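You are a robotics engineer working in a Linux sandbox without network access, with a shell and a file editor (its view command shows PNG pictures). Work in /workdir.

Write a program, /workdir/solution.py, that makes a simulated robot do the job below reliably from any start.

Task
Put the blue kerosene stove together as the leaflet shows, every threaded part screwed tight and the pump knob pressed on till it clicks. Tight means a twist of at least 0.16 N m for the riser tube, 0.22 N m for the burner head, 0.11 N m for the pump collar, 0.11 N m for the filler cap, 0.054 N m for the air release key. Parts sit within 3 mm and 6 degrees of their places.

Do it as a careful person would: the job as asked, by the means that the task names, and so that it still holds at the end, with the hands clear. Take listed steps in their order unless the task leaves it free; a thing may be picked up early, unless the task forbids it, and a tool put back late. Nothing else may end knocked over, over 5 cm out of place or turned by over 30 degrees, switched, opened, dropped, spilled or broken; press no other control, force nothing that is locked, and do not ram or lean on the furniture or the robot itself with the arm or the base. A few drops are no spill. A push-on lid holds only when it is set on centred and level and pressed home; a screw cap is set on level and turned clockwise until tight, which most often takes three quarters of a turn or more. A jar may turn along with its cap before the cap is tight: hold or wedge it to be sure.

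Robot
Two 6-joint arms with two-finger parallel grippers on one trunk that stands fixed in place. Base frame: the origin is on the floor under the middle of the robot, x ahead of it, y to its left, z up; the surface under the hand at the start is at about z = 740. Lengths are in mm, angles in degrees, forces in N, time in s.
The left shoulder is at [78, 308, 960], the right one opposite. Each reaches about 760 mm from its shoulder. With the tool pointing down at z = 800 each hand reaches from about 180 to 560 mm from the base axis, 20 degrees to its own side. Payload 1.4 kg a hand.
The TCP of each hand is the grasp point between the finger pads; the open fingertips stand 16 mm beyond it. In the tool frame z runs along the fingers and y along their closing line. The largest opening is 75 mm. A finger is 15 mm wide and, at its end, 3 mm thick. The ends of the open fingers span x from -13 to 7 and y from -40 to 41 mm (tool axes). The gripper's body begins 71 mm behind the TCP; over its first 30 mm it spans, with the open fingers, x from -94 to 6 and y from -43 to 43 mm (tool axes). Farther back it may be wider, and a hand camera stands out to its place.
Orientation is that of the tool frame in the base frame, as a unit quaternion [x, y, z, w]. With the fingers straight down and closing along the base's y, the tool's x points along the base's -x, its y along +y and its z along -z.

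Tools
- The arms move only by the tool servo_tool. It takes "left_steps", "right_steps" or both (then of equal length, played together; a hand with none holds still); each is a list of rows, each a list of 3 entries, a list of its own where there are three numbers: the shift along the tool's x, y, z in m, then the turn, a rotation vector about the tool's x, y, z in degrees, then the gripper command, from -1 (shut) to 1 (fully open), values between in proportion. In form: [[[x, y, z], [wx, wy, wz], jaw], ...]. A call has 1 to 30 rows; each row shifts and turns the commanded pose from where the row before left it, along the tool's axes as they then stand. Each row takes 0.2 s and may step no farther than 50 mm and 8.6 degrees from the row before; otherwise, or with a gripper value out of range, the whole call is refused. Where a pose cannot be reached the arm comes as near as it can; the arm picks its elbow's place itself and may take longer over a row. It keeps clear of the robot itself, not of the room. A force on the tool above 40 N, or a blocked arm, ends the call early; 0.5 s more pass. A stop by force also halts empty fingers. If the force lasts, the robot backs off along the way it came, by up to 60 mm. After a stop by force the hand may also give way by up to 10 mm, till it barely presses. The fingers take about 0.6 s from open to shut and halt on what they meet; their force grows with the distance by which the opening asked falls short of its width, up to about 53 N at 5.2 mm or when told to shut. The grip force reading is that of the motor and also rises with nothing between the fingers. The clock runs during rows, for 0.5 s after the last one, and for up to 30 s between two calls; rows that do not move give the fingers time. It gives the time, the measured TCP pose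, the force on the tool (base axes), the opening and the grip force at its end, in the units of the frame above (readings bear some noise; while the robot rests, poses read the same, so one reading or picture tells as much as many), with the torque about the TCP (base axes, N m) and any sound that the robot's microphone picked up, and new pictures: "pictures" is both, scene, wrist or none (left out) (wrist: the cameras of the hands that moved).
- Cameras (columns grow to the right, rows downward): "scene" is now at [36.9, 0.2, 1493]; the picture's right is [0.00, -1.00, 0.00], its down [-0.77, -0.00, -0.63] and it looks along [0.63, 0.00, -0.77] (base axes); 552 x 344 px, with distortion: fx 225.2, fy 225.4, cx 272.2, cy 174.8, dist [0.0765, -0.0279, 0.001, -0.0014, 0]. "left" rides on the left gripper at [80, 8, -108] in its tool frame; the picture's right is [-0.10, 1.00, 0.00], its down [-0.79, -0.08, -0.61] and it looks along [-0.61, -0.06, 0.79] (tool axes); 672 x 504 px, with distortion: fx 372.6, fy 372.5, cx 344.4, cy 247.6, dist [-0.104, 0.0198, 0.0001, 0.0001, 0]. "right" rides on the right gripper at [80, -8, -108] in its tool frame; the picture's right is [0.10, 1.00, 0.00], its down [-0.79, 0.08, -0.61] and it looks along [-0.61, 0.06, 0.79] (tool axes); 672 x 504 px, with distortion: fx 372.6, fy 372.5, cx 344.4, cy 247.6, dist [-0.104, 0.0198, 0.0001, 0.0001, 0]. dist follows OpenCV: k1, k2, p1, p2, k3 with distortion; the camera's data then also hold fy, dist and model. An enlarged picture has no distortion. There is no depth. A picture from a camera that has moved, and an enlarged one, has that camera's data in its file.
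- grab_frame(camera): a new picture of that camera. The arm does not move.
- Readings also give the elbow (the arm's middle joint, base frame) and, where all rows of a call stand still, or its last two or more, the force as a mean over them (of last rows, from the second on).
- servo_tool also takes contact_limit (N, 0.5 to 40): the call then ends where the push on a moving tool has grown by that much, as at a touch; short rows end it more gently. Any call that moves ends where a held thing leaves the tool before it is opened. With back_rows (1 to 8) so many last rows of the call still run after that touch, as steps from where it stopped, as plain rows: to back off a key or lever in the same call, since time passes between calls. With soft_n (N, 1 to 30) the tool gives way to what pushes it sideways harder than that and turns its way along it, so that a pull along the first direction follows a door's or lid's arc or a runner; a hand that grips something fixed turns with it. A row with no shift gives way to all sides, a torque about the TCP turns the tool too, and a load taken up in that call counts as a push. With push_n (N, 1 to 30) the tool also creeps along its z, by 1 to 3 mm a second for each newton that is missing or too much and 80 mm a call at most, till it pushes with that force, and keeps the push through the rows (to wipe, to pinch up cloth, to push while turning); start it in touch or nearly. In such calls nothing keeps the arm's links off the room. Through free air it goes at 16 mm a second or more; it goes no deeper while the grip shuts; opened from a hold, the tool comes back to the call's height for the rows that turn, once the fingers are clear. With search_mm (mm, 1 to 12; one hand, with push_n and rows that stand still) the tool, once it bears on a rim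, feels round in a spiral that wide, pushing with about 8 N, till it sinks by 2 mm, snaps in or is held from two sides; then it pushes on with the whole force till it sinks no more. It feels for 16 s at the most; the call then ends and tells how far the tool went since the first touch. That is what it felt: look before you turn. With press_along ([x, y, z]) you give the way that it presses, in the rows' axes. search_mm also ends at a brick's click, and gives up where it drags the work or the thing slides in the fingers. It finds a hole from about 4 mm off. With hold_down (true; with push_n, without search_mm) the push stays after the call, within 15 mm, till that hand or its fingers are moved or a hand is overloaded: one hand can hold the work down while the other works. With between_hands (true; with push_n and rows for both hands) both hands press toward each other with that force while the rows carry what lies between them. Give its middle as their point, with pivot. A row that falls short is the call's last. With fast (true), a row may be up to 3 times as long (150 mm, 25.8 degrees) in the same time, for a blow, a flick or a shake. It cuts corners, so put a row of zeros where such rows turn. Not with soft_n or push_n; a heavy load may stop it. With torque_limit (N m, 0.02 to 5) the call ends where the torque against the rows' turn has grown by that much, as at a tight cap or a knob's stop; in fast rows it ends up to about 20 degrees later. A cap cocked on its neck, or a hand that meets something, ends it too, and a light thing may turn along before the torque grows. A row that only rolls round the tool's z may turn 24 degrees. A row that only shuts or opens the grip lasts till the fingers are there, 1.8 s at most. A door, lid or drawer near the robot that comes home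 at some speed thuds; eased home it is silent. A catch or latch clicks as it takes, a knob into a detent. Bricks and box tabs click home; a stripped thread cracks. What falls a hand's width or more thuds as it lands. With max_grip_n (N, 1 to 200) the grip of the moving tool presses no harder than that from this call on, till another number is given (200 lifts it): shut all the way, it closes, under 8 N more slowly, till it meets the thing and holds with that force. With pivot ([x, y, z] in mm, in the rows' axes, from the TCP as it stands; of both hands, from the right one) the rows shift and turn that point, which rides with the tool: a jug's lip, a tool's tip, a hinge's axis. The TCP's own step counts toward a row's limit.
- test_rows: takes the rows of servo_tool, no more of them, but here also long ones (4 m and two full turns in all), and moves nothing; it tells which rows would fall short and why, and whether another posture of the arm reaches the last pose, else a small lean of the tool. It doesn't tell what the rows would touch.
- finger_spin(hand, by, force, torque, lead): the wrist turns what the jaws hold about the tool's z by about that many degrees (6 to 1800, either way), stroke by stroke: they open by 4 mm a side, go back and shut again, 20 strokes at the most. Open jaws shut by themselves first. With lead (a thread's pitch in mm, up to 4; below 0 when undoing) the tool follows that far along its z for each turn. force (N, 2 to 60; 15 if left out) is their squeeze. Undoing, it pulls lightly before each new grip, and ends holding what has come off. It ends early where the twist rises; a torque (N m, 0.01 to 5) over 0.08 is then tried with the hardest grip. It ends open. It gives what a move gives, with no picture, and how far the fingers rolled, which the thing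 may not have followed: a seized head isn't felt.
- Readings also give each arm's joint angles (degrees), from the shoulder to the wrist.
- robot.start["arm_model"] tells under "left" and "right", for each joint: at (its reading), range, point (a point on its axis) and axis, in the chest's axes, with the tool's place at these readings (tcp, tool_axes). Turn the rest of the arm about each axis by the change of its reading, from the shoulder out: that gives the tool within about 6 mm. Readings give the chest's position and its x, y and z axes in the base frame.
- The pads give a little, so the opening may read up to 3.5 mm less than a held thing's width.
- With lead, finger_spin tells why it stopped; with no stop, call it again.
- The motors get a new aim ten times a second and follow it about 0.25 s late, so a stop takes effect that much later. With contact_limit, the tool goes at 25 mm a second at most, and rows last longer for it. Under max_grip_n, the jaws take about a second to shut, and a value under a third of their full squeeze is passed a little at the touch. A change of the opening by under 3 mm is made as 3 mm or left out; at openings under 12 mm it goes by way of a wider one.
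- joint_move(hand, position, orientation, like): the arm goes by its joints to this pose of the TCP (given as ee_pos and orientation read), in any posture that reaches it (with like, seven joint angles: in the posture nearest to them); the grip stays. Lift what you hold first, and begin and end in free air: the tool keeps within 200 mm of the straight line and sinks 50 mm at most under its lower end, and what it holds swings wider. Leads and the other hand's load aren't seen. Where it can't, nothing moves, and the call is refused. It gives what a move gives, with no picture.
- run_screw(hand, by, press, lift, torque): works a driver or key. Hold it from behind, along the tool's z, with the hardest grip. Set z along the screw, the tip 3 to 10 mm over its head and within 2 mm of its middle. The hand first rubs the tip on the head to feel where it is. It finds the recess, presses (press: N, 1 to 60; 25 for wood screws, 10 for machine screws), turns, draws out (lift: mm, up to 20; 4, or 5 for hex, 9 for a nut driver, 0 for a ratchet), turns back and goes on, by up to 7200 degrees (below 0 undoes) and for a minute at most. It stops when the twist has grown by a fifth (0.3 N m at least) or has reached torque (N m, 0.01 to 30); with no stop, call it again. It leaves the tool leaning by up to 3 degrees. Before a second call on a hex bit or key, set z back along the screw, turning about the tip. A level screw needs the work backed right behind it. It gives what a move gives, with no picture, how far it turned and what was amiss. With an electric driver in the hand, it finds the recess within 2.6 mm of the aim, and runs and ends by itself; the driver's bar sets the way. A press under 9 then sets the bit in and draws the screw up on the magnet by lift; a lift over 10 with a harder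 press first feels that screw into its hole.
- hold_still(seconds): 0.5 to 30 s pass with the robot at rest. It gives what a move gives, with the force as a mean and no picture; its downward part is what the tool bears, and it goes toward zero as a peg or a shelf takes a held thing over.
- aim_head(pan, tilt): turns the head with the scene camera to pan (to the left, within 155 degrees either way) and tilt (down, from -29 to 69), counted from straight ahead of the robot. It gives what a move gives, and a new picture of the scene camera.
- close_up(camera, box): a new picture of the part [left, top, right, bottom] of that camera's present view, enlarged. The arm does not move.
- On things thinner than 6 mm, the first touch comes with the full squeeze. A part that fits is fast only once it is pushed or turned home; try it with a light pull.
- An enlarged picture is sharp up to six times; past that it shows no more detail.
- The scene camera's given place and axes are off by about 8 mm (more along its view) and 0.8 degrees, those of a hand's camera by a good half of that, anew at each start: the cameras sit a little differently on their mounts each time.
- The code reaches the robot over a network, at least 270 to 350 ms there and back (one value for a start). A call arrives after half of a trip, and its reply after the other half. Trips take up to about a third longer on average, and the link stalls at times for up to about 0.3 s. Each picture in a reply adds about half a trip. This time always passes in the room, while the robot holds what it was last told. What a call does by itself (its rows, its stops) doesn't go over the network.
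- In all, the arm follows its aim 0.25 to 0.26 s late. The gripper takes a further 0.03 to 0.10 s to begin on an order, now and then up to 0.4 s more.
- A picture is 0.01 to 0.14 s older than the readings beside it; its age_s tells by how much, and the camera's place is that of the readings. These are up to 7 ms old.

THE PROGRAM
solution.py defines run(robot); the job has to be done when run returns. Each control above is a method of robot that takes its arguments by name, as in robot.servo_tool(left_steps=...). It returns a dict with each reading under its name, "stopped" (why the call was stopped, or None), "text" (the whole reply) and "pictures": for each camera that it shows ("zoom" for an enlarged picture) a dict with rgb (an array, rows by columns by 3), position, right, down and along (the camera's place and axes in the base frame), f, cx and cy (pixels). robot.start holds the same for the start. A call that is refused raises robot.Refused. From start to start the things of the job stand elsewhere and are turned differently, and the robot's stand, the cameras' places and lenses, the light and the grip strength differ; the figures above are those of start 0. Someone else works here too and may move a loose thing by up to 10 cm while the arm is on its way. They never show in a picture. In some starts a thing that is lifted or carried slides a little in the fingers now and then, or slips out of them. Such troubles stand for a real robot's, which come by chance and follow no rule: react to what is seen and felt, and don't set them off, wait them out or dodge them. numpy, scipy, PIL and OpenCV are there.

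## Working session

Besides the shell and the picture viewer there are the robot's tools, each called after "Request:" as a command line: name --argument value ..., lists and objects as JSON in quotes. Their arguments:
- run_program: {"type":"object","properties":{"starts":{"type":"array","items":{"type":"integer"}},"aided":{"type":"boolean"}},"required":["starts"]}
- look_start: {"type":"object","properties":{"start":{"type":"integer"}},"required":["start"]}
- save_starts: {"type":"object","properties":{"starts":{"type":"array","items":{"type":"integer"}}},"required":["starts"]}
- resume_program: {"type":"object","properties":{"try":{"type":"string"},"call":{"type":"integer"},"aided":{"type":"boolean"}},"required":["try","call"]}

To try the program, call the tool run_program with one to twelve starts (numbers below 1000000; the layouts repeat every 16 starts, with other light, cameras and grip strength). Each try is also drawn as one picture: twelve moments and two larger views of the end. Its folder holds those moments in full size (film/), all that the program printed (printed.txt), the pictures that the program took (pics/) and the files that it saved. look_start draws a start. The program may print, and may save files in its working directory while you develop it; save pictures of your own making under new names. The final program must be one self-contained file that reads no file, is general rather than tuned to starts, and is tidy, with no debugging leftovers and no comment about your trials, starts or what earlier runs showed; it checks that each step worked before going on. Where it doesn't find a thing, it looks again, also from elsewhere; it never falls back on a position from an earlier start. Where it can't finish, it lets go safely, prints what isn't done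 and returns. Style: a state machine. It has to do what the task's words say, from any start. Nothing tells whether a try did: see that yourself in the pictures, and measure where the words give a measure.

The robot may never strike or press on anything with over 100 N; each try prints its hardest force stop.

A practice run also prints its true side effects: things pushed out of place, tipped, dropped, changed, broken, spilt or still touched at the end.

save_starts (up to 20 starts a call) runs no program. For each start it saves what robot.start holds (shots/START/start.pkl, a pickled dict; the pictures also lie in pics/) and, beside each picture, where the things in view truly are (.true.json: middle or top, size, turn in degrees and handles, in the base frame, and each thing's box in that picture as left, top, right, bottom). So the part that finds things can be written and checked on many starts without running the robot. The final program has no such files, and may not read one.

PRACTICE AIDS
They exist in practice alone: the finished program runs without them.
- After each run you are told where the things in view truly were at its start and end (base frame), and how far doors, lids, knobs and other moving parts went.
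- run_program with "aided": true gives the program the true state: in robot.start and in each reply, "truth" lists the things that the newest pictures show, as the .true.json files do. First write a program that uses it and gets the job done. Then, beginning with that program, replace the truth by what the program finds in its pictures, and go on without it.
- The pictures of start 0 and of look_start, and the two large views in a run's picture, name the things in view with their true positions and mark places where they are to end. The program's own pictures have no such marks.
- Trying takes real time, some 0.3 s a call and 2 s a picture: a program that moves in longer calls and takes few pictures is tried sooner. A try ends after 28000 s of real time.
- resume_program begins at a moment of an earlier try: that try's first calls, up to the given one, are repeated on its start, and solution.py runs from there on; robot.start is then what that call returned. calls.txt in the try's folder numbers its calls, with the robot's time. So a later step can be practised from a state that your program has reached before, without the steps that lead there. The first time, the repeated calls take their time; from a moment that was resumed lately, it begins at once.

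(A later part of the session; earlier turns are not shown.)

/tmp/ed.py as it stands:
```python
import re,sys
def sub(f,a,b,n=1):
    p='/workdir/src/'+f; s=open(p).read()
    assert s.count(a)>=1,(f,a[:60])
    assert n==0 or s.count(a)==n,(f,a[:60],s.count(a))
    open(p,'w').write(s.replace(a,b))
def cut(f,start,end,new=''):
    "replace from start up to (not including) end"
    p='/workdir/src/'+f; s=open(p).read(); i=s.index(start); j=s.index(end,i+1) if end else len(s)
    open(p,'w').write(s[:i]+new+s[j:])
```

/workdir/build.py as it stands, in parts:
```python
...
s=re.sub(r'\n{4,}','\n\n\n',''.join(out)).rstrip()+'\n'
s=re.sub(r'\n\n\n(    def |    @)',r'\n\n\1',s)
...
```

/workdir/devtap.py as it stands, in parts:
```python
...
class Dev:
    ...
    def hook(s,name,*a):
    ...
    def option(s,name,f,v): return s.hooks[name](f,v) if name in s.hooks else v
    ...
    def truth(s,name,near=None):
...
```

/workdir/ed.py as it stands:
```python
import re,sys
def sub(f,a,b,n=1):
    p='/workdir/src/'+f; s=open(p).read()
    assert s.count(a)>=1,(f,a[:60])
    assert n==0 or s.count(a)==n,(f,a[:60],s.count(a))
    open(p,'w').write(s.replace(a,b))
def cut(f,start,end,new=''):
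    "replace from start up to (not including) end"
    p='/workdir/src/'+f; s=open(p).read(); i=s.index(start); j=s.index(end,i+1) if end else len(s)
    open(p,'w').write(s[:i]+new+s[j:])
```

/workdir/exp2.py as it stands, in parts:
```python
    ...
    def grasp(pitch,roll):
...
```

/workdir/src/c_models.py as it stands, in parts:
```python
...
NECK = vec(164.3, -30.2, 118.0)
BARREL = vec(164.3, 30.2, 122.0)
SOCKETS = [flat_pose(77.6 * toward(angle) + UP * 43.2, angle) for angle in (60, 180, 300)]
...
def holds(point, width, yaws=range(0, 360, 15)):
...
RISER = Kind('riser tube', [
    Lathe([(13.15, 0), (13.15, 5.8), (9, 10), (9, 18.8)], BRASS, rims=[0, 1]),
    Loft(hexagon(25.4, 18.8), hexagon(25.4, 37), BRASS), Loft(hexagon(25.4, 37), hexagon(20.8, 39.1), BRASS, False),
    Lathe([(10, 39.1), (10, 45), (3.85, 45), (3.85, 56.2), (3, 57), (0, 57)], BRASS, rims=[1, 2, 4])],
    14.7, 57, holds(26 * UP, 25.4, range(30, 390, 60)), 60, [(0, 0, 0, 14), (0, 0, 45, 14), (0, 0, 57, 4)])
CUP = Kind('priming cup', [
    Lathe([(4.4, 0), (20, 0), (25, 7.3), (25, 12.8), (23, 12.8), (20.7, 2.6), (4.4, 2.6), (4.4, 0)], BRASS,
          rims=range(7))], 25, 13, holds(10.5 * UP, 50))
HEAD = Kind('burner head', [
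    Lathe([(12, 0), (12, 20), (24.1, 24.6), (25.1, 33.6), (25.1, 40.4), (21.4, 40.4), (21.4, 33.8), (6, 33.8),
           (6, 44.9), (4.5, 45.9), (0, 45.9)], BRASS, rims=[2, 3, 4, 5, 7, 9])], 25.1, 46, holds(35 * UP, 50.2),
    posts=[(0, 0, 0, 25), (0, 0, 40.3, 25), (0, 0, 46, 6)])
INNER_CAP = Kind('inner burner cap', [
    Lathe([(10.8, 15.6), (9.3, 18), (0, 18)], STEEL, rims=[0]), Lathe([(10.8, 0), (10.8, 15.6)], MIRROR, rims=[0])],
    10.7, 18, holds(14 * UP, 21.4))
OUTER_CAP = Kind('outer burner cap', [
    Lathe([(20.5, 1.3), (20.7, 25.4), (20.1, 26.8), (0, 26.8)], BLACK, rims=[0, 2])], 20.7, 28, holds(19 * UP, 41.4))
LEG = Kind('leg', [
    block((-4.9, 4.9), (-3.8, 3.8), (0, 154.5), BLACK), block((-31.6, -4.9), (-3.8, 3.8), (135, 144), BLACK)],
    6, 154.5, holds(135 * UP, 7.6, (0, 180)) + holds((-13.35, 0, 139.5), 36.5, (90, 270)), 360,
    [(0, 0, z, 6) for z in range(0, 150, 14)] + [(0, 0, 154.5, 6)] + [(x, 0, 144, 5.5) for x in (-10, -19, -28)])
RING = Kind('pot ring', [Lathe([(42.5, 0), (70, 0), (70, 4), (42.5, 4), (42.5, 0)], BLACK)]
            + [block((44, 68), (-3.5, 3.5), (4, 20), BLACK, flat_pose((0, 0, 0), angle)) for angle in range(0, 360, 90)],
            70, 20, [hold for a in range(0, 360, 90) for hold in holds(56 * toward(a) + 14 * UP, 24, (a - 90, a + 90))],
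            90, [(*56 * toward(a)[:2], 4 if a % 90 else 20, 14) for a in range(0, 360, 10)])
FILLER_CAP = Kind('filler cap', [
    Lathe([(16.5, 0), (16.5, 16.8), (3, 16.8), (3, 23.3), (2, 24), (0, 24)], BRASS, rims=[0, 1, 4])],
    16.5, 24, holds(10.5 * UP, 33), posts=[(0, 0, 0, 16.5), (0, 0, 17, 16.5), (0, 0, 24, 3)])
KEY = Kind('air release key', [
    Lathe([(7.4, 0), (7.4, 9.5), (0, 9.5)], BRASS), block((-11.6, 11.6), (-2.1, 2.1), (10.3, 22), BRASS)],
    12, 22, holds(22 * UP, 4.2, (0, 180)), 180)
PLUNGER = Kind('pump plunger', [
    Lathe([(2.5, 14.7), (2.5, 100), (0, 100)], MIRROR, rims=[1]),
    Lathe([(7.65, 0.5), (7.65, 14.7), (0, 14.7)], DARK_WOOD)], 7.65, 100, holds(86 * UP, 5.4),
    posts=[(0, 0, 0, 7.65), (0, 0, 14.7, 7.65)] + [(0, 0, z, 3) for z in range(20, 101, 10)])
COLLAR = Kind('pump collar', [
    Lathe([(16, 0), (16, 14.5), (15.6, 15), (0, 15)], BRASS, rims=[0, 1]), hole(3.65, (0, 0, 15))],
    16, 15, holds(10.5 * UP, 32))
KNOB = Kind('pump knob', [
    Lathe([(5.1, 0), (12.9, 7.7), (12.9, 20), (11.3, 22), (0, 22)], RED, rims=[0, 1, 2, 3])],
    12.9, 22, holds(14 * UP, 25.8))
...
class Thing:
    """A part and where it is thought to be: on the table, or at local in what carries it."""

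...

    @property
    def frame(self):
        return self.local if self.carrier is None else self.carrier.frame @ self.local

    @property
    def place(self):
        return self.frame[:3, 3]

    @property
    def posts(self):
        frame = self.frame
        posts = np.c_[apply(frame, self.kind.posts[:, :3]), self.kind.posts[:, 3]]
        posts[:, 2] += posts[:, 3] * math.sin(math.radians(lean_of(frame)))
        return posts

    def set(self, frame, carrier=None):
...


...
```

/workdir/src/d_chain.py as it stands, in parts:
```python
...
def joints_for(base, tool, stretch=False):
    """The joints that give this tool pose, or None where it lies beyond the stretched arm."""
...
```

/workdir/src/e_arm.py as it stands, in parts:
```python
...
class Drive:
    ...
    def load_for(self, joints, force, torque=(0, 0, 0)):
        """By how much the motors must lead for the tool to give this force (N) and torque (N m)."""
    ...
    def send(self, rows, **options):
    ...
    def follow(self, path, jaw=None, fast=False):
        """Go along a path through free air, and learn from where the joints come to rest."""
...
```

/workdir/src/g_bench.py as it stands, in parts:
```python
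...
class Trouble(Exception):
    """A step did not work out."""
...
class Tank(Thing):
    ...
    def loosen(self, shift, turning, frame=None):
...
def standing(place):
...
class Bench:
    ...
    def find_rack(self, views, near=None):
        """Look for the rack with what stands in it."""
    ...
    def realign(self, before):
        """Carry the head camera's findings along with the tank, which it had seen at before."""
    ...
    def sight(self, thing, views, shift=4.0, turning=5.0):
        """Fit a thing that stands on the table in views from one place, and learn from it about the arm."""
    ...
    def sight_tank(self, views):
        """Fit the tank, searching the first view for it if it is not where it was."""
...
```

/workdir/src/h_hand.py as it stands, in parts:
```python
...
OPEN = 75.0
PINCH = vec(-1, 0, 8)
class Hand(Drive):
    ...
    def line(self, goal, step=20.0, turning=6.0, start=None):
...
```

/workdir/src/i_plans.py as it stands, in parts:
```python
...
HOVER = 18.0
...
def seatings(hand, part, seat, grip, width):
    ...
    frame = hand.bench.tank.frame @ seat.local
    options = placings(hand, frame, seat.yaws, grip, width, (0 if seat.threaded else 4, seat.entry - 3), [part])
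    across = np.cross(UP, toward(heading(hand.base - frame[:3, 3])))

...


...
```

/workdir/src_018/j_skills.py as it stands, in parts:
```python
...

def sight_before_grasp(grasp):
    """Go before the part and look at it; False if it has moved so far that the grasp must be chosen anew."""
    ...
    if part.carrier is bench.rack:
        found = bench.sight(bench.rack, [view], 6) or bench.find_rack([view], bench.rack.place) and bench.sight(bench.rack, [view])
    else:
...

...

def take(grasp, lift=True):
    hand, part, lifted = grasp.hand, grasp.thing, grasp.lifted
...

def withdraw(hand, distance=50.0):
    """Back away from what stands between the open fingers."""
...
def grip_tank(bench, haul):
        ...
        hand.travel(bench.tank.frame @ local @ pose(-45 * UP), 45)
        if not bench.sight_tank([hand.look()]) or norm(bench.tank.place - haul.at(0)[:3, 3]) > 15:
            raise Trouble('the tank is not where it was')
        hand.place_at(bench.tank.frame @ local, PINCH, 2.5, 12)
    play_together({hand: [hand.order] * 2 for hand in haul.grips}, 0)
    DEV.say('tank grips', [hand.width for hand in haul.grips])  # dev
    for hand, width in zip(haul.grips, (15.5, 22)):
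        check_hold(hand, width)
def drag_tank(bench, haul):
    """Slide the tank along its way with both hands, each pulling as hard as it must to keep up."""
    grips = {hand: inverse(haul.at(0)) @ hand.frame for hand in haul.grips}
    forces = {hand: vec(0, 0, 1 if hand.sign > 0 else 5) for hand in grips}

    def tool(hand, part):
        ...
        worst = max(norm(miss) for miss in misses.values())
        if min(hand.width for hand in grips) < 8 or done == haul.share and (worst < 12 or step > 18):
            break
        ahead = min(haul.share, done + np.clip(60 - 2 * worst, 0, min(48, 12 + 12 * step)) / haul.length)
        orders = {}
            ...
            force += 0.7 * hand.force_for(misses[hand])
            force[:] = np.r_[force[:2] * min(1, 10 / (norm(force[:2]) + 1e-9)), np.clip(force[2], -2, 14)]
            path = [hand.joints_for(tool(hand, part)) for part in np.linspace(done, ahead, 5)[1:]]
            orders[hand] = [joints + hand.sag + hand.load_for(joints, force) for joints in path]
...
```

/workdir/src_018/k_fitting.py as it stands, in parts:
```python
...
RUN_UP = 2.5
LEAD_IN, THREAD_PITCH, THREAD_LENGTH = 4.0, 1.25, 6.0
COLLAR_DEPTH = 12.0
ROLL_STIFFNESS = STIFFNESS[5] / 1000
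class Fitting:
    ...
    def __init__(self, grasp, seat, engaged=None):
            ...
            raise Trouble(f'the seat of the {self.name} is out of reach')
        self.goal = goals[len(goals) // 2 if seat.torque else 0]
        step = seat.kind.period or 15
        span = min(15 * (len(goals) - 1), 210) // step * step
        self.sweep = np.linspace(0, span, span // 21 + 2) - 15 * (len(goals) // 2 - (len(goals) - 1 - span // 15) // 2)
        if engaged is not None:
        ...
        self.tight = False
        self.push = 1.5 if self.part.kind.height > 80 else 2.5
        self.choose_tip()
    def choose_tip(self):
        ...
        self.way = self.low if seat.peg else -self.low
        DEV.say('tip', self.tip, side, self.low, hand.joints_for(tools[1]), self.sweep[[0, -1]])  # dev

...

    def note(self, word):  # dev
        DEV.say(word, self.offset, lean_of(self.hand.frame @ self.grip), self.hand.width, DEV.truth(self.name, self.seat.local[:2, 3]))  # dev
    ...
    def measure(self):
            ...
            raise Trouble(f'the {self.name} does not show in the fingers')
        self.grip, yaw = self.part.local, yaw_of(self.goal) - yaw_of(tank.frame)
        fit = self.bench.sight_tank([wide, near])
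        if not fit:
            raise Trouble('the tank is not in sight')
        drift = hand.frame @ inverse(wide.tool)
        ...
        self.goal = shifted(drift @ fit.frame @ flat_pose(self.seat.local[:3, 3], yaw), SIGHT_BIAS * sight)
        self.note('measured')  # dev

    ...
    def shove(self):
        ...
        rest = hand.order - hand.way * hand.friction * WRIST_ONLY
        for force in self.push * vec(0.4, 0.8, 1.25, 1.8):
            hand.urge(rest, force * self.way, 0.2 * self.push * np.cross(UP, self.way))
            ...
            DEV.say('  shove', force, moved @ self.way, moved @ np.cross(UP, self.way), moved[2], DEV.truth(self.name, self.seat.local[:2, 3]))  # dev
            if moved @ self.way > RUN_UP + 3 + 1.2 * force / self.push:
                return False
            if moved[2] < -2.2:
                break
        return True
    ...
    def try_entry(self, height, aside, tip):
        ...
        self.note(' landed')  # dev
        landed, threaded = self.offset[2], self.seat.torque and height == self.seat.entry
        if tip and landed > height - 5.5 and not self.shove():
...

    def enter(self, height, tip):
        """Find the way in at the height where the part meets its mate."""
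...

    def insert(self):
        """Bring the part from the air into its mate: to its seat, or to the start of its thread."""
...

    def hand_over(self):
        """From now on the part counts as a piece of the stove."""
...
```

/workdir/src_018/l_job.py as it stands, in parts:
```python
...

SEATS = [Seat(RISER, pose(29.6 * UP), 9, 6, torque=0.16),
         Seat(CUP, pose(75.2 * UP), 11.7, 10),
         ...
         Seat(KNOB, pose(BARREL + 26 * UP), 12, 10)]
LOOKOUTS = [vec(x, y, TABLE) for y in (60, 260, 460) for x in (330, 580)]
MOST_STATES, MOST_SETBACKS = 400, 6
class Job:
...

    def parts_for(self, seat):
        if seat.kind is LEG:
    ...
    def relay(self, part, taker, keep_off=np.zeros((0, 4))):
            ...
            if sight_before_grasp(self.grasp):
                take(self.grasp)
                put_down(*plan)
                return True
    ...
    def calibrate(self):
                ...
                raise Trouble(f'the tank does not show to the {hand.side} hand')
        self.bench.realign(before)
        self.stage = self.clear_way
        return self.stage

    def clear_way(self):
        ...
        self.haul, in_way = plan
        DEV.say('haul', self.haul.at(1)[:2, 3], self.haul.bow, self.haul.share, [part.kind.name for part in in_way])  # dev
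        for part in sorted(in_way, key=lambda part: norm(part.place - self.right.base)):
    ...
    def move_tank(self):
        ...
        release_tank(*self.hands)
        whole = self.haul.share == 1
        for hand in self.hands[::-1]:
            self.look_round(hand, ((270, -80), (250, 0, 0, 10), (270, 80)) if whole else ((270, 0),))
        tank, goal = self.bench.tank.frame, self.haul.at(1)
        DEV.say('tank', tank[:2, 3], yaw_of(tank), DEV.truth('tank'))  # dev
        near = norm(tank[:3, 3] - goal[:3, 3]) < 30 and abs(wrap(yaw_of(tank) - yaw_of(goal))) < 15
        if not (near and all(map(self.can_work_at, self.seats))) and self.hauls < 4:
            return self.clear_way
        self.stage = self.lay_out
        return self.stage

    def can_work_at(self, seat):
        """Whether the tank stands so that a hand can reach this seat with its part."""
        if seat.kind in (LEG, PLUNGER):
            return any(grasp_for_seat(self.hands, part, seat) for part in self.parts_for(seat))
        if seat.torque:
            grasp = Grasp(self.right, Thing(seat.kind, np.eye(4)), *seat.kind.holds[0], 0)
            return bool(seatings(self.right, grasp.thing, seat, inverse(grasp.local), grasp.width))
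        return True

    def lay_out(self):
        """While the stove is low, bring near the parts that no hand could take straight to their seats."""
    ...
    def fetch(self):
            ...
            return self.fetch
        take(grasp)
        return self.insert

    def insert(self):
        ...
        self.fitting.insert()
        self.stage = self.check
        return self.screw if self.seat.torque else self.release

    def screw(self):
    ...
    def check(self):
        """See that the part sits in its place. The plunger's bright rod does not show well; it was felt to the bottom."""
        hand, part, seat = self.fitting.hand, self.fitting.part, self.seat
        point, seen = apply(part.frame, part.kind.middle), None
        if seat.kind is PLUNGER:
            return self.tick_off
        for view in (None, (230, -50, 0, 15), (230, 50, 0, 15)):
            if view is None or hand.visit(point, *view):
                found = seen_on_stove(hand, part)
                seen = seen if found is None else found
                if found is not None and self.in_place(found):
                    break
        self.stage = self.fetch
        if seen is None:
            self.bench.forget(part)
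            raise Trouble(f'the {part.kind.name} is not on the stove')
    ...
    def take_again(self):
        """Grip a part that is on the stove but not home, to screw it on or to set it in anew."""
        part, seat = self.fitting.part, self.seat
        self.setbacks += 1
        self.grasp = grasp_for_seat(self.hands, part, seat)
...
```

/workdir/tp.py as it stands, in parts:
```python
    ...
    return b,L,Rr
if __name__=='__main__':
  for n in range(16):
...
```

```bash
cd /workdir && cat > /tmp/e2.py <<'E'
from ed import *
sub('c_models.py',"16.5, 24, holds(10.5 * UP, 33)","16.5, 24, holds(11.5 * UP, 33)")
sub('c_models.py',"16, 15, holds(10.5 * UP, 32))","16, 15, holds(11.5 * UP, 32))")
cut('j_skills.py',"def take(","def withdraw",'''def take(grasp, error=np.eye(4), lift=True):
    """Close in on a part and grip it; error carries the grasp from where it is believed to where it is tried."""
    hand, part, goal = grasp.hand, grasp.thing, error @ grasp.tool
    rise = grasp.lifted[:3, 3] - grasp.tool[:3, 3]
    hand.follow(hand.line(goal @ pose((14 - grasp.back) * UP), 8))
    hand.place_at(goal, PINCH, 2.0, 10)
    hand.shut()
    DEV.say('shut', hand.width, hand.miss(goal, PINCH), DEV.truth(part.kind.name, apply(inverse(hand.bench.tank.frame), part.place)[:2]))  # dev
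    check_hold(hand, grasp.width)
    slip = twist_between(pose(PINCH), inverse(hand.frame) @ goal @ pose(PINCH)) * vec(1, 0, 1, 0, 1, 0)
    part.local, part.carrier = nudged(inverse(grasp.local), slip, PINCH), hand
    if lift:
        hand.go(shifted(hand.frame, rise), step=12)
        check_hold(hand, grasp.width)


''')
sub('j_skills.py',"""        if not bench.sight_tank([hand.look()]) or norm(bench.tank.place - haul.at(0)[:3, 3]) > 15:
            raise Trouble('the tank is not where it was')
        hand.place_at(bench.tank.frame @ local, PINCH, 2.5, 12)
""","""        tank = hand.locate_tank([hand.look()])
        if norm(bench.tank.place - haul.at(0)[:3, 3]) > 15:
            raise Trouble('the tank is not where it was')
        hand.place_at(tank @ local, PINCH, 2.5, 12)
""")
sub('j_skills.py',"zip(haul.grips, (15.5, 22))","zip(haul.grips, (16.7, 22))")
sub('j_skills.py',"done == haul.share and (worst < 12 or step > 18)","done == 1 and (worst < 8 or step > 16)")
sub('j_skills.py',"ahead = min(haul.share, done","ahead = min(1, done")
sub('j_skills.py',"""            force[:] = np.r_[force[:2] * min(1, 10 / (norm(force[:2]) + 1e-9)), np.clip(force[2], -2, 14)]
""","""            force[:2] *= min(1, (8 if hand.sign > 0 else 12) / (norm(force[:2]) + 1e-9))
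            force[2] = np.clip(force[2], -2 if hand.sign > 0 else 0.8 * norm(force[:2]), 14)
""")
sub('j_skills.py',"each pulling as hard as it must to keep up.\"\"\"","each pulling as hard as it must to keep up.\n\n    The right hand, high up on the drum, lifts as it pulls, so that the tank does not tip.\n    \"\"\"")

f='k_fitting.py'
sub(f,"LEAD_IN, THREAD_PITCH, THREAD_LENGTH = 4.0, 1.25, 6.0\n","LEAD_IN, THREAD_PITCH, THREAD_LENGTH = 4.0, 1.0, 3.5\nUSUAL_TURNS, MOST_TURNS = 1300, 2500\n# Twists at the wrist (N m): the most that a free part and the arm's friction take, and what proves a part tight.\nFREE_TWIST, SURE_TWIST = 0.5, 0.75\n")
sub(f,"seat.torque","seat.threaded",0)
cut(f,"        self.sweep = np.linspace","        self.push =",'''        first = -15 * (len(goals) // 2 - (len(goals) - 1 - span // 15) // 2)
        if engaged is not None:
            first += wrap(yaw_of(engaged) - yaw_of(self.goal))
            self.goal = flat_pose(engaged[:3, 3], yaw_of(engaged))
        self.sweep, self.lag, self.tight = (first, first + span), 0 * UP, False
''')
sub(f,"hand.joints_for(tools[1]), self.sweep[[0, -1]])","hand.joints_for(tools[1]), self.sweep)")
sub(f,"    def note(self, word):",'''    @property
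    def astray(self):
        return norm(self.offset[:2]) > 6.5

    @property
    def angle(self):
        """How far the hand has turned clockwise from the goal."""
        middle = sum(self.sweep) / 2
        return middle + wrap(yaw_of(self.goal) - yaw_of(self.hand.frame @ self.grip) - middle)

    @property
    def twist(self):
        return (self.hand.order - self.hand.joints)[5] * ROLL_STIFFNESS

    def note(self, word):''')
cut(f,"        self.grip, yaw = self.part.local","        self.note('measured')",'''        self.grip, yaw = self.part.local, yaw_of(self.goal) - yaw_of(tank.frame)
        seat = hand.locate_tank([wide, near]) @ flat_pose(self.seat.local[:3, 3], yaw)
        self.goal = shifted(seat, SIGHT_BIAS * unit((self.foot - apply(hand.frame @ inverse(wide.tool), wide.eye)) * (1, 1, 0)))
''')
sub(f,"vec(0.4, 0.8, 1.25, 1.8):","vec(0.4, 0.8, 1.25, 1.8, 2.3, 2.8):")
sub(f,"""            if moved @ self.way > RUN_UP + 3 + 1.2 * force / self.push:
                return False
            if moved[2] < -2.2:
""","""            if moved @ self.way > RUN_UP + 8:
                return False
            if moved[2] < -2.2 or force > 1.5 * self.push and moved @ self.way > 2.2:
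""")
cut(f,"        landed, threaded =","    def enter(",'''        landed = self.offset[2]
        if landed > height - (5.5 if tip else 2.5) and not (tip and self.shove()):
            return False
        if self.seat.threaded and height == self.seat.entry:
            depth, inside = LEAD_IN + 2, max(landed - 2.2, height - 3.3)
        else:
            depth, inside = min(height, 10), height - 0.55 * min(height, 10)
        self.lower(height - depth, self.push)
        DEV.hook('verdict', self, self.offset[2] < inside and not self.astray)  # dev
        return self.offset[2] < inside and not self.astray and (self.seat.kind is not KNOB or self.press_home())

''')
cut(f,"    def insert(self):","    def hand_over(",'''    def slide_down(self, end, enough, force):
        self.sink(end, force)
        if self.offset[2] > enough or self.astray:
            self.hand.go(self.rising(self.seat.clear + HOVER), step=8)
            raise Trouble(f'the {self.name} does not slide down')

    def insert(self):
        """Bring the part from the air into its mate: to its seat, or to the start of its thread."""
        seat = self.seat
        self.hand.travel(self.hover_pose(seat.clear, self.tip))
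        self.measure()
        DEV.hook('trials', self)  # dev
        if seat.kind is COLLAR:
            self.enter(seat.clear - COLLAR_DEPTH, self.tip)
            self.slide_down(seat.entry + 12, seat.entry + 18, 0)
            self.measure()
        self.enter(seat.entry, self.tip)
        if not seat.threaded and seat.kind is not KNOB:
            self.slide_down(0, seat.drop, 1.5)

    def press_home(self):
        """Press down, harder and harder, till the part snaps in."""
        hand = self.hand
        joints, rest, hand.sounds = hand.joints, hand.order, ''
        for force in range(6, 43, 6):
            going = hand.send(hand.rows([rest + hand.load_for(joints, (less - force) * UP) for less in (4.5, 3, 1.5, 0)]))
            self.note(f' press {force:.0f} {hand.reply[hand.side + "_wrist_force"]}')  # dev
            snapped = 'snap' in hand.sounds or 'click' in hand.sounds
            if DEV.option('press_on', self, False) and going: continue  # dev
            if snapped or not going or norm(self.offset[:2]) > 7 + 0.2 * force:
                break
        hand.send(hand.rows(np.linspace(hand.order, hand.joints + hand.sag, 6)[1:]))
        self.note(' eased')  # dev
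        return snapped

    def arc(self, height, start, end, lag=0 * UP):
        angles = np.linspace(start, end, int(abs(end - start) / 21) + 2)
        return [self.hand.joints_for(self.tool(height, angle) @ pose(-lag)) for angle in angles]

    def regrip_rows(self, height):
        """Rows that open the hand, take it back to the start of its sweep, allowing for its lag, and shut it."""
        hand = self.hand
        back = hand.orders(self.arc(height, self.angle, self.sweep[0], self.lag)[1:])
        rows = hand.rows([hand.joints + hand.sag]) + hand.rows([hand.order], min(2 * self.part.kind.radius + 16, OPEN))
        return rows + hand.rows(back + back[-1:], fast=True) + hand.rows([hand.order], 0)

    def stroke(self, height):
        """Turn the part on, from a new grip if the sweep is used up; returns by how much, and whether it went freely.

        The key is turned by less at a time, for the fingers would undo it if they slid past its corners.
        """
        hand, again = self.hand, self.angle > self.sweep[1] - 20
        start, rows = (self.sweep[0], self.regrip_rows(height)) if again else (self.angle, [])
        end = min(self.sweep[1], start + (62 if self.seat.kind is KEY else 360))
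        forth = self.arc(height, start, end)
        orders = [order + hand.load_for(order, -UP) for order in hand.orders(forth[1:], forth[0])]
        going = hand.send(rows + hand.rows(orders + orders[-1:], fast=True), fast=True, max_grip_n=self.seat.squeeze)
        if hand.width < max(self.width - 4.5, 2):
            raise Trouble(f'the fingers have lost the {self.name}')
        free = going and self.twist < FREE_TWIST and hand.width < self.width + 1.2
        if free and again:
            miss = twist_between(np.eye(4), inverse(self.tool(height, end)) @ hand.frame)[:3]
            self.lag = np.clip(self.lag + 0.6 * miss * (1, 0, 1), -4, 4)
        return end - start, free

    def stands_twist(self, height):
        """Whether the part, gripped hard, stands a twist well above the one that makes it tight."""
        hand, chances = self.hand, 6 if self.part.kind.period else 2
        hand.send(self.regrip_rows(height), fast=True, max_grip_n=200)
        for _ in range(10):
            going = hand.send(hand.rows(hand.orders([hand.joints_for(self.tool(height, self.angle + 5.7))] * 2)))
            self.note(f' twist {self.twist:.2f} at {self.angle:.1f}')  # dev
            chances -= self.twist < FREE_TWIST
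            if not going or self.twist > SURE_TWIST:
                return True
            if not chances:
                break
        return False

    def screw(self):
        """Turn the part down its thread, stroke by stroke, till it is tight."""
        top, turned = self.offset[2], 0.0
        self.hand_over()
        while not self.tight:
            if turned > MOST_TURNS:
                raise Trouble(f'the {self.name} does not get tight')
            height = top - min(turned / 360 * THREAD_PITCH, THREAD_LENGTH)
            angle, free = self.stroke(height)
            turned += max(angle, 20)
            self.note(f' stroke {turned:.0f} h {height:.1f} tw {self.twist:.2f} free {free:d} lag {self.lag.round(1)}')  # dev
            if self.seat.kind is KEY:
                self.tight = self.hand.width > self.width + 1.2
            elif not free or turned > USUAL_TURNS:
                self.tight = self.stands_twist(height)

''')

f='l_job.py'
cut(f,"SEATS = [","LOOKOUTS",'''SEATS = [Seat(RISER, pose(29.6 * UP), 9, 6, squeeze=22),
         Seat(CUP, pose(75.2 * UP), 11.7, 10),
         Seat(HEAD, pose(78 * UP), 9, 6, squeeze=15),
         Seat(INNER_CAP, pose(111.5 * UP), 12.3, 6),
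         Seat(OUTER_CAP, pose(111.5 * UP), 6.8, 4, peg=True, clear=18),
         *(Seat(LEG, SOCKETS[index] @ pose(-33.8 * UP), 33.8, 9, peg=True, drop=22) for index in (0, 2, 1)),
         Seat(RING, pose(153.4 * UP), 10.5, 0),
         Seat(FILLER_CAP, pose(NECK - 12 * UP), 12, 5, squeeze=23),
         Seat(KEY, pose(NECK + 4.8 * UP), 7.2, 7, squeeze=14),
         Seat(PLUNGER, pose(BARREL - 62 * UP), 62, 8, peg=True, drop=25),
         Seat(COLLAR, pose(BARREL - 11 * UP), 11, 6, squeeze=23, clear=49),
         Seat(KNOB, pose(BARREL + 29 * UP), 9, 10)]
''')
sub(f,"seat.torque","seat.threaded",0)
sub(f,"                take(self.grasp)\n                put_down","                take(self.grasp, self.variation)\n                put_down")
sub(f,"    def parts_for(self, seat):",'''    @property
    def variation(self):
        """After a setback, a part is gripped a little higher or lower."""
        return pose((0, 2.5, 0, -2.5)[self.setbacks % 4] * UP)

    def parts_for(self, seat):''')
sub(f,"        self.bench.realign(before)\n","""        self.bench.realign(before)
        if self.use(self.left).visit(apply(self.bench.rack.frame, 40 * UP), 330):
            sight_rack(self.bench, self.left.look())
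""")
sub('j_skills.py',"found = bench.sight(bench.rack, [view], 6) or bench.find_rack([view], bench.rack.place) and bench.sight(bench.rack, [view])","found = sight_rack(bench, view)")
sub('j_skills.py',"def sight_before_grasp",'''def sight_rack(bench, view):
    return bench.sight(bench.rack, [view], 6) or bench.find_rack([view], bench.rack.place) and bench.sight(bench.rack, [view])


def sight_before_grasp''')
sub(f,"self.haul.bow, self.haul.share,","self.haul.bow,")
cut(f,"        whole = self.haul.share","    def lay_out",'''        for hand in self.hands[::-1]:
            self.look_round(hand, ((270, -80), (250, 0, 0, 10), (270, 80)))
        DEV.say('tank', self.bench.tank.place, yaw_of(self.bench.tank.frame), DEV.truth('tank'), [self.can_work_at(seat) for seat in self.seats])  # dev
        if not all(map(self.can_work_at, self.seats)) and self.hauls < 4:
            return self.clear_way
        self.stage = self.lay_out
        return self.stage

    def can_work_at(self, seat):
        """Whether the tank stands so that a hand can reach this seat with its part."""
        if seat.kind in (LEG, PLUNGER):
            return any(grasp_for_seat(self.hands, part, seat) for part in self.parts_for(seat))
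        part = Thing(seat.kind, np.eye(4))
        ways = (Grasp(self.fitter_of(part), part, *seat.kind.holds[0], pitch) for pitch in seat.pitches)
        return any(seatings(grasp.hand, part, seat, inverse(grasp.local), grasp.width) for grasp in ways)

''')
sub(f,"        take(grasp)\n        return self.insert","        take(grasp, self.variation)\n        return self.insert")
cut(f,"        part, seat = self.fitting.part, self.seat\n        self.setbacks += 1","        self.stage = self.check\n        return self.screw\n",'''        hand, part, seat = self.fitting.hand, self.fitting.part, self.seat
        self.setbacks += 1
        self.grasp = grasp_for_seat([hand], part, seat, (self.grasp.pitch,))
        if not self.grasp or self.setbacks > MOST_SETBACKS:
            return None
        hand.travel(self.grasp.before(self.grasp.back), self.grasp.jaw)
        error = hand.locate_tank([hand.look()]) @ inverse(self.bench.tank.frame)
        engaged = error @ part.frame
        take(self.grasp, error, lift=not seat.threaded)
        if not seat.threaded:
            return self.insert
        self.fitting = Fitting(self.grasp, seat, engaged)
''')
E
PYTHONPATH=/workdir python3 /tmp/e2.py && python3 build.py && cat > /tmp/map.py <<'E'
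import sys; sys.path[:0]=['/workdir','/workdir/src']
from tp import *
from l_job import *
def job_for(n):
    b,L,Rr=world(n); j=Job.__new__(Job); j.bench=b; j.left,j.right=j.hands=[L,Rr]; j.seats=list(SEATS); j.setbacks=0; return j
def canon(j,seat):
    "placing alone, with the earlier parts on the stove"
    b=j.bench; keep=b.parts,b.legs,b.rack
    on=[Thing(s.kind,s.local,b.tank) for s in SEATS[:SEATS.index(seat)]]
    b.parts={t.kind:t for t in on if t.kind is not LEG}; b.legs=[t for t in on if t.kind is LEG]; b.rack=None
    part=Thing(seat.kind,np.eye(4)); out=''
    for hand in j.hands:
        n=0
        for hold in (seat.kind.holds if seat.kind is LEG else seat.kind.holds[:1]):
            for p in seat.pitches[:3]:
                g=Grasp(hand,part,*hold,p); s=seatings(hand,part,seat,inverse(g.local),g.width)
                n=max(n,len(s)) if seat.threaded else n+bool(s)
        out+='%x'%min(n,15) if n else '.'
    b.parts,b.legs,b.rack=keep; return out
if __name__=='__main__':
    j=job_for(0); print(' '*16+' '.join(s.kind.name.split()[-2 if s.kind in(INNER_CAP,OUTER_CAP,FILLER_CAP) else -1][:2] for s in SEATS))
    for p in [(x,y,-90) for x in (295,310,324,340,355) for y in (16,31,46,61,76)]+[(324,46,a) for a in (-110,-100,-80,-70)]:
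        j.bench.tank.loosen(1,1,standing(p)); print('%4d %4d %4d  '%p,' '.join(canon(j,s) for s in SEATS))
E
time python3 /tmp/map.py
```

```text
2394 lines
                tu cu he bu bu le le le ri fi ke pl co kn
 295   16  -90   ff 22 ff 22 22 79 44 64 33 .f .f .3 .f .2
 295   31  -90   ff 22 ff 22 22 79 44 64 33 .f .f .3 .f .2
 295   46  -90   ff 22 ff 22 22 97 43 62 33 .f .f 13 .f .2
 295   61  -90   ff 22 ff 22 22 97 43 62 33 7f .f 13 .f 12
 295   76  -90   ff 22 ff 22 22 97 43 61 32 ff ff 13 .f 22
 310   16  -90   ff 22 ff 22 22 78 54 64 33 .f .f .3 .f .2
 310   31  -90   ff 22 ff 22 22 77 54 63 33 .f .f .3 .f .2
 310   46  -90   ff 22 ff 22 22 87 54 62 33 .f .f 13 .f .2
 310   61  -90   ff 22 ff 22 22 97 53 61 33 .f .f 13 .f .2
 310   76  -90   ff 22 ff 22 22 95 53 7. 32 ff .f 13 .f 12
 324   16  -90   ff 22 ff 22 22 77 76 63 33 .f .f .3 .f .2
 324   31  -90   ff 22 ff 22 22 77 75 62 33 .f .f .3 .f .2
 324   46  -90   ff 22 ff 22 22 77 75 62 33 .f .f .3 .f .2
 324   61  -90   ff 22 ff 22 22 85 75 6. 32 .f .f 13 .f .2
 324   76  -90   ff 22 f6 22 22 94 74 7. 32 6f .f 13 .f 12
 340   16  -90   ff 22 ff 22 22 47 87 62 33 .f .f .3 .f .2
 340   31  -90   ff 22 ff 22 22 75 87 62 33 .f .f .3 .f .2
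 340   46  -90   ff 22 ff 22 22 75 86 61 33 .f .f .3 .f .2
 340   61  -90   ff 22 f6 22 22 84 86 7. 32 .f .f .3 .f .2
 340   76  -90   f7 22 f. 22 22 81 86 7. 32 .f .f 13 .f .2
 355   16  -90   ff 22 ff 22 22 35 98 62 33 .f .f .3 .f .2
 355   31  -90   ff 22 ff 22 22 45 98 62 33 .f .f .3 .f .2
 355   46  -90   ff 22 f7 22 22 73 98 6. 32 .f .f .3 .f .2
 355   61  -90   f8 22 f. 22 22 72 98 7. 32 .f .f .3 .f .2
 355   76  -90   f. 22 f. 22 22 81 97 7. 32 .f .f .3 .f .2
 324   46 -110   ff 22 ff 22 22 88 43 91 33 77 .. 13 .f 12
 324   46 -100   ff 22 ff 22 22 88 74 81 32 .f .f 13 .f .2
 324   46  -80   ff 22 ff 22 22 75 88 62 33 .f .f .3 .f .2
 324   46  -70   ff 22 ff 22 22 53 99 62 33 .f .f .3 .f .2
real	4m19.782s
user	4m19.681s
sys	0m0.132s
```

```bash
cd /workdir; ls; wc -l src/*.py; cat xp2.py; cat build.py
```

```text
__pycache__
an1.py
an2.py
an3.py
an4.py
an5.py
bias.py
build.py
col1.py
devlog.py
devtap.py
dv.py
dv2.py
ed.py
exp.py
exp2.py
fit2.py
fit_finger.py
fit_part.py
fit_tank.py
ih.py
jl.py
lg.sh
lib0.py
mock.py
mont.py
ov.py
pics
refit.py
runs
shots
solution.py
src
src_017
src_018
start0
t1.py
t2.py
tp.py
ts1.py
v
xp1.py
xp2.py
xp3.py
    96 src/a_geom.py
   309 src/b_vision.py
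   179 src/c_models.py
   113 src/c_search.py
    56 src/d_chain.py
   181 src/e_arm.py
    51 src/f_belief.py
   203 src/g_bench.py
   238 src/h_hand.py
   203 src/i_plans.py
   142 src/j_skills.py
   325 src/k_fitting.py
   308 src/l_job.py
  2404 total
import traceback, devlog
PLAN={ # start: (groups, trial kinds, wreck kinds)
 304:('B','',''),308:('B','cup',''),314:('B','riser',''),
 306:('LF','leg',''),312:('LF','',''),317:('LP','leg',''),
 311:('FP','','filler key'),319:('FP','key','key'),305:('FP','filler','collar'),
 307:('PF','plunger','collar'),309:('PF','',''),313:('PL','plunger',''),
 0:('BLFP','','key'),4:('P','',''),3:('F','','key')}
SUB=dict(B=SEATS[:5],L=SEATS[5:9],F=SEATS[9:11],P=SEATS[11:])
tried=set()
def trials(f):
    if f.name in tried or not any(w in f.name for w in PLAN[DEV.start][1].split()): return
    tried.add(f.name)
    for along,across in ((0,1.4),(0,-1.4),(-1.5,0)):
        DEV.say('RESULT',f.name,along,across,f.try_entry(f.seat.entry,along*f.way+across*np.cross(UP,f.way),f.tip))
def wreck(f):
    hand=f.hand
    if not f.seat.torque or not any(w in f.name for w in PLAN[DEV.start][2].split()): return
    if f.seat.kind is KEY:
        t=DEV.truth(KEY.name,NECK[:2]); hand.let_go(40)
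        at=wrap(yaw_of(f.goal)-yaw_of(f.bench.tank.frame)-t[4]-f.sweep[0]-80,180)+f.sweep[0]+80 if t!='-' else 0
        hand.follow([hand.joints_for(f.tool(f.offset[2],a)) for a in np.linspace(f.sweep[-1],at,10)[1:]],fast=True)
    hand.shut(max_grip_n=200); r0=hand.joints[5]; T=.1
    for n in range(16):
        o=hand.order.copy(); o[5]=hand.joints[5]+hand.sag[5]+hand.friction[5]+T/.1745+.3
        hand.send(hand.rows([o,o])); tw=(hand.order-hand.joints-hand.sag-hand.friction)[5]*.1745
        DEV.say(f' WRECK {tw:.2f} rolled {hand.joints[5]-r0:.1f} w {hand.width}',DEV.truth(f.name,f.seat.local[:2,3])[2:],DEV.truth('tank')[2:3])
        if tw>1.2 or 'crack' in hand.sounds: break
        T=max(tw,0)*1.25+.1
def accept(f,v):
    t=DEV.truth(f.name,f.seat.local[:2,3])
    ok=t!='-' and norm(t[1]-f.seat.local[:2,3])<2 and t[2]<f.seat.local[2,3]+f.seat.entry-1.2
    DEV.say(' truly in',ok); return ok and f.seat.kind not in (RISER,HEAD) or 'mock' in os.getcwd()
def run(robot):
    global MOST_SETBACKS,SEARCH_PATTERN
    devlog.Log.limit=900 if 'mock' not in os.getcwd() else 2400; robot=DEV.begin(robot); job=Job(robot); DEV.hooks.update(trials=trials,wreck=wreck,accept=accept)
    MOST_SETBACKS=2; SEARCH_PATTERN=SEARCH_PATTERN[:7]; groups=[SUB[g] for g in PLAN[DEV.start][0]]
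    job.seats=[s for g in groups for s in g]
    for _ in range(4):
        try:
            try: job.run()
            except Exception: DEV.say(traceback.format_exc())
            job.finish()
        except devlog.Cut: DEV.say('CUT'); break
        except Exception: DEV.say(traceback.format_exc())
        if not job.seats or job.stage not in (job.fetch,job.check): break
        bad=next(g for g in groups if job.seat in g); DEV.say('SKIP',job.seat.kind.name)
        job.seats=[s for s in job.seats if s not in bad]; job.setbacks=0; job.stage=job.fetch
import os
"python3 build.py [final] : src/*.py -> solution.py"
import sys,glob,re
final='final' in sys.argv
out=[] if final else ["import sys; sys.path.insert(0,'/workdir')\n"]
for f in sorted(glob.glob('/workdir/src/*.py')):
    L=[l for l in open(f) if not re.match(r'from [a-z]_\w+ import \*',l) and not(final and l.rstrip().endswith('# dev'))]
    out.append(''.join(L).strip('\n')+'\n\n\n')
if len(sys.argv)>1 and not final: out.append(open(sys.argv[1]).read())
s=re.sub(r'\n{4,}','\n\n\n',''.join(out)).rstrip()+'\n'
s=re.sub(r'\n\n\n(    def |    @)',r'\n\n\1',s)
open('/workdir/solution.py','w').write(s); compile(s,'solution.py','exec'); print(s.count('\n'),'lines')
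```

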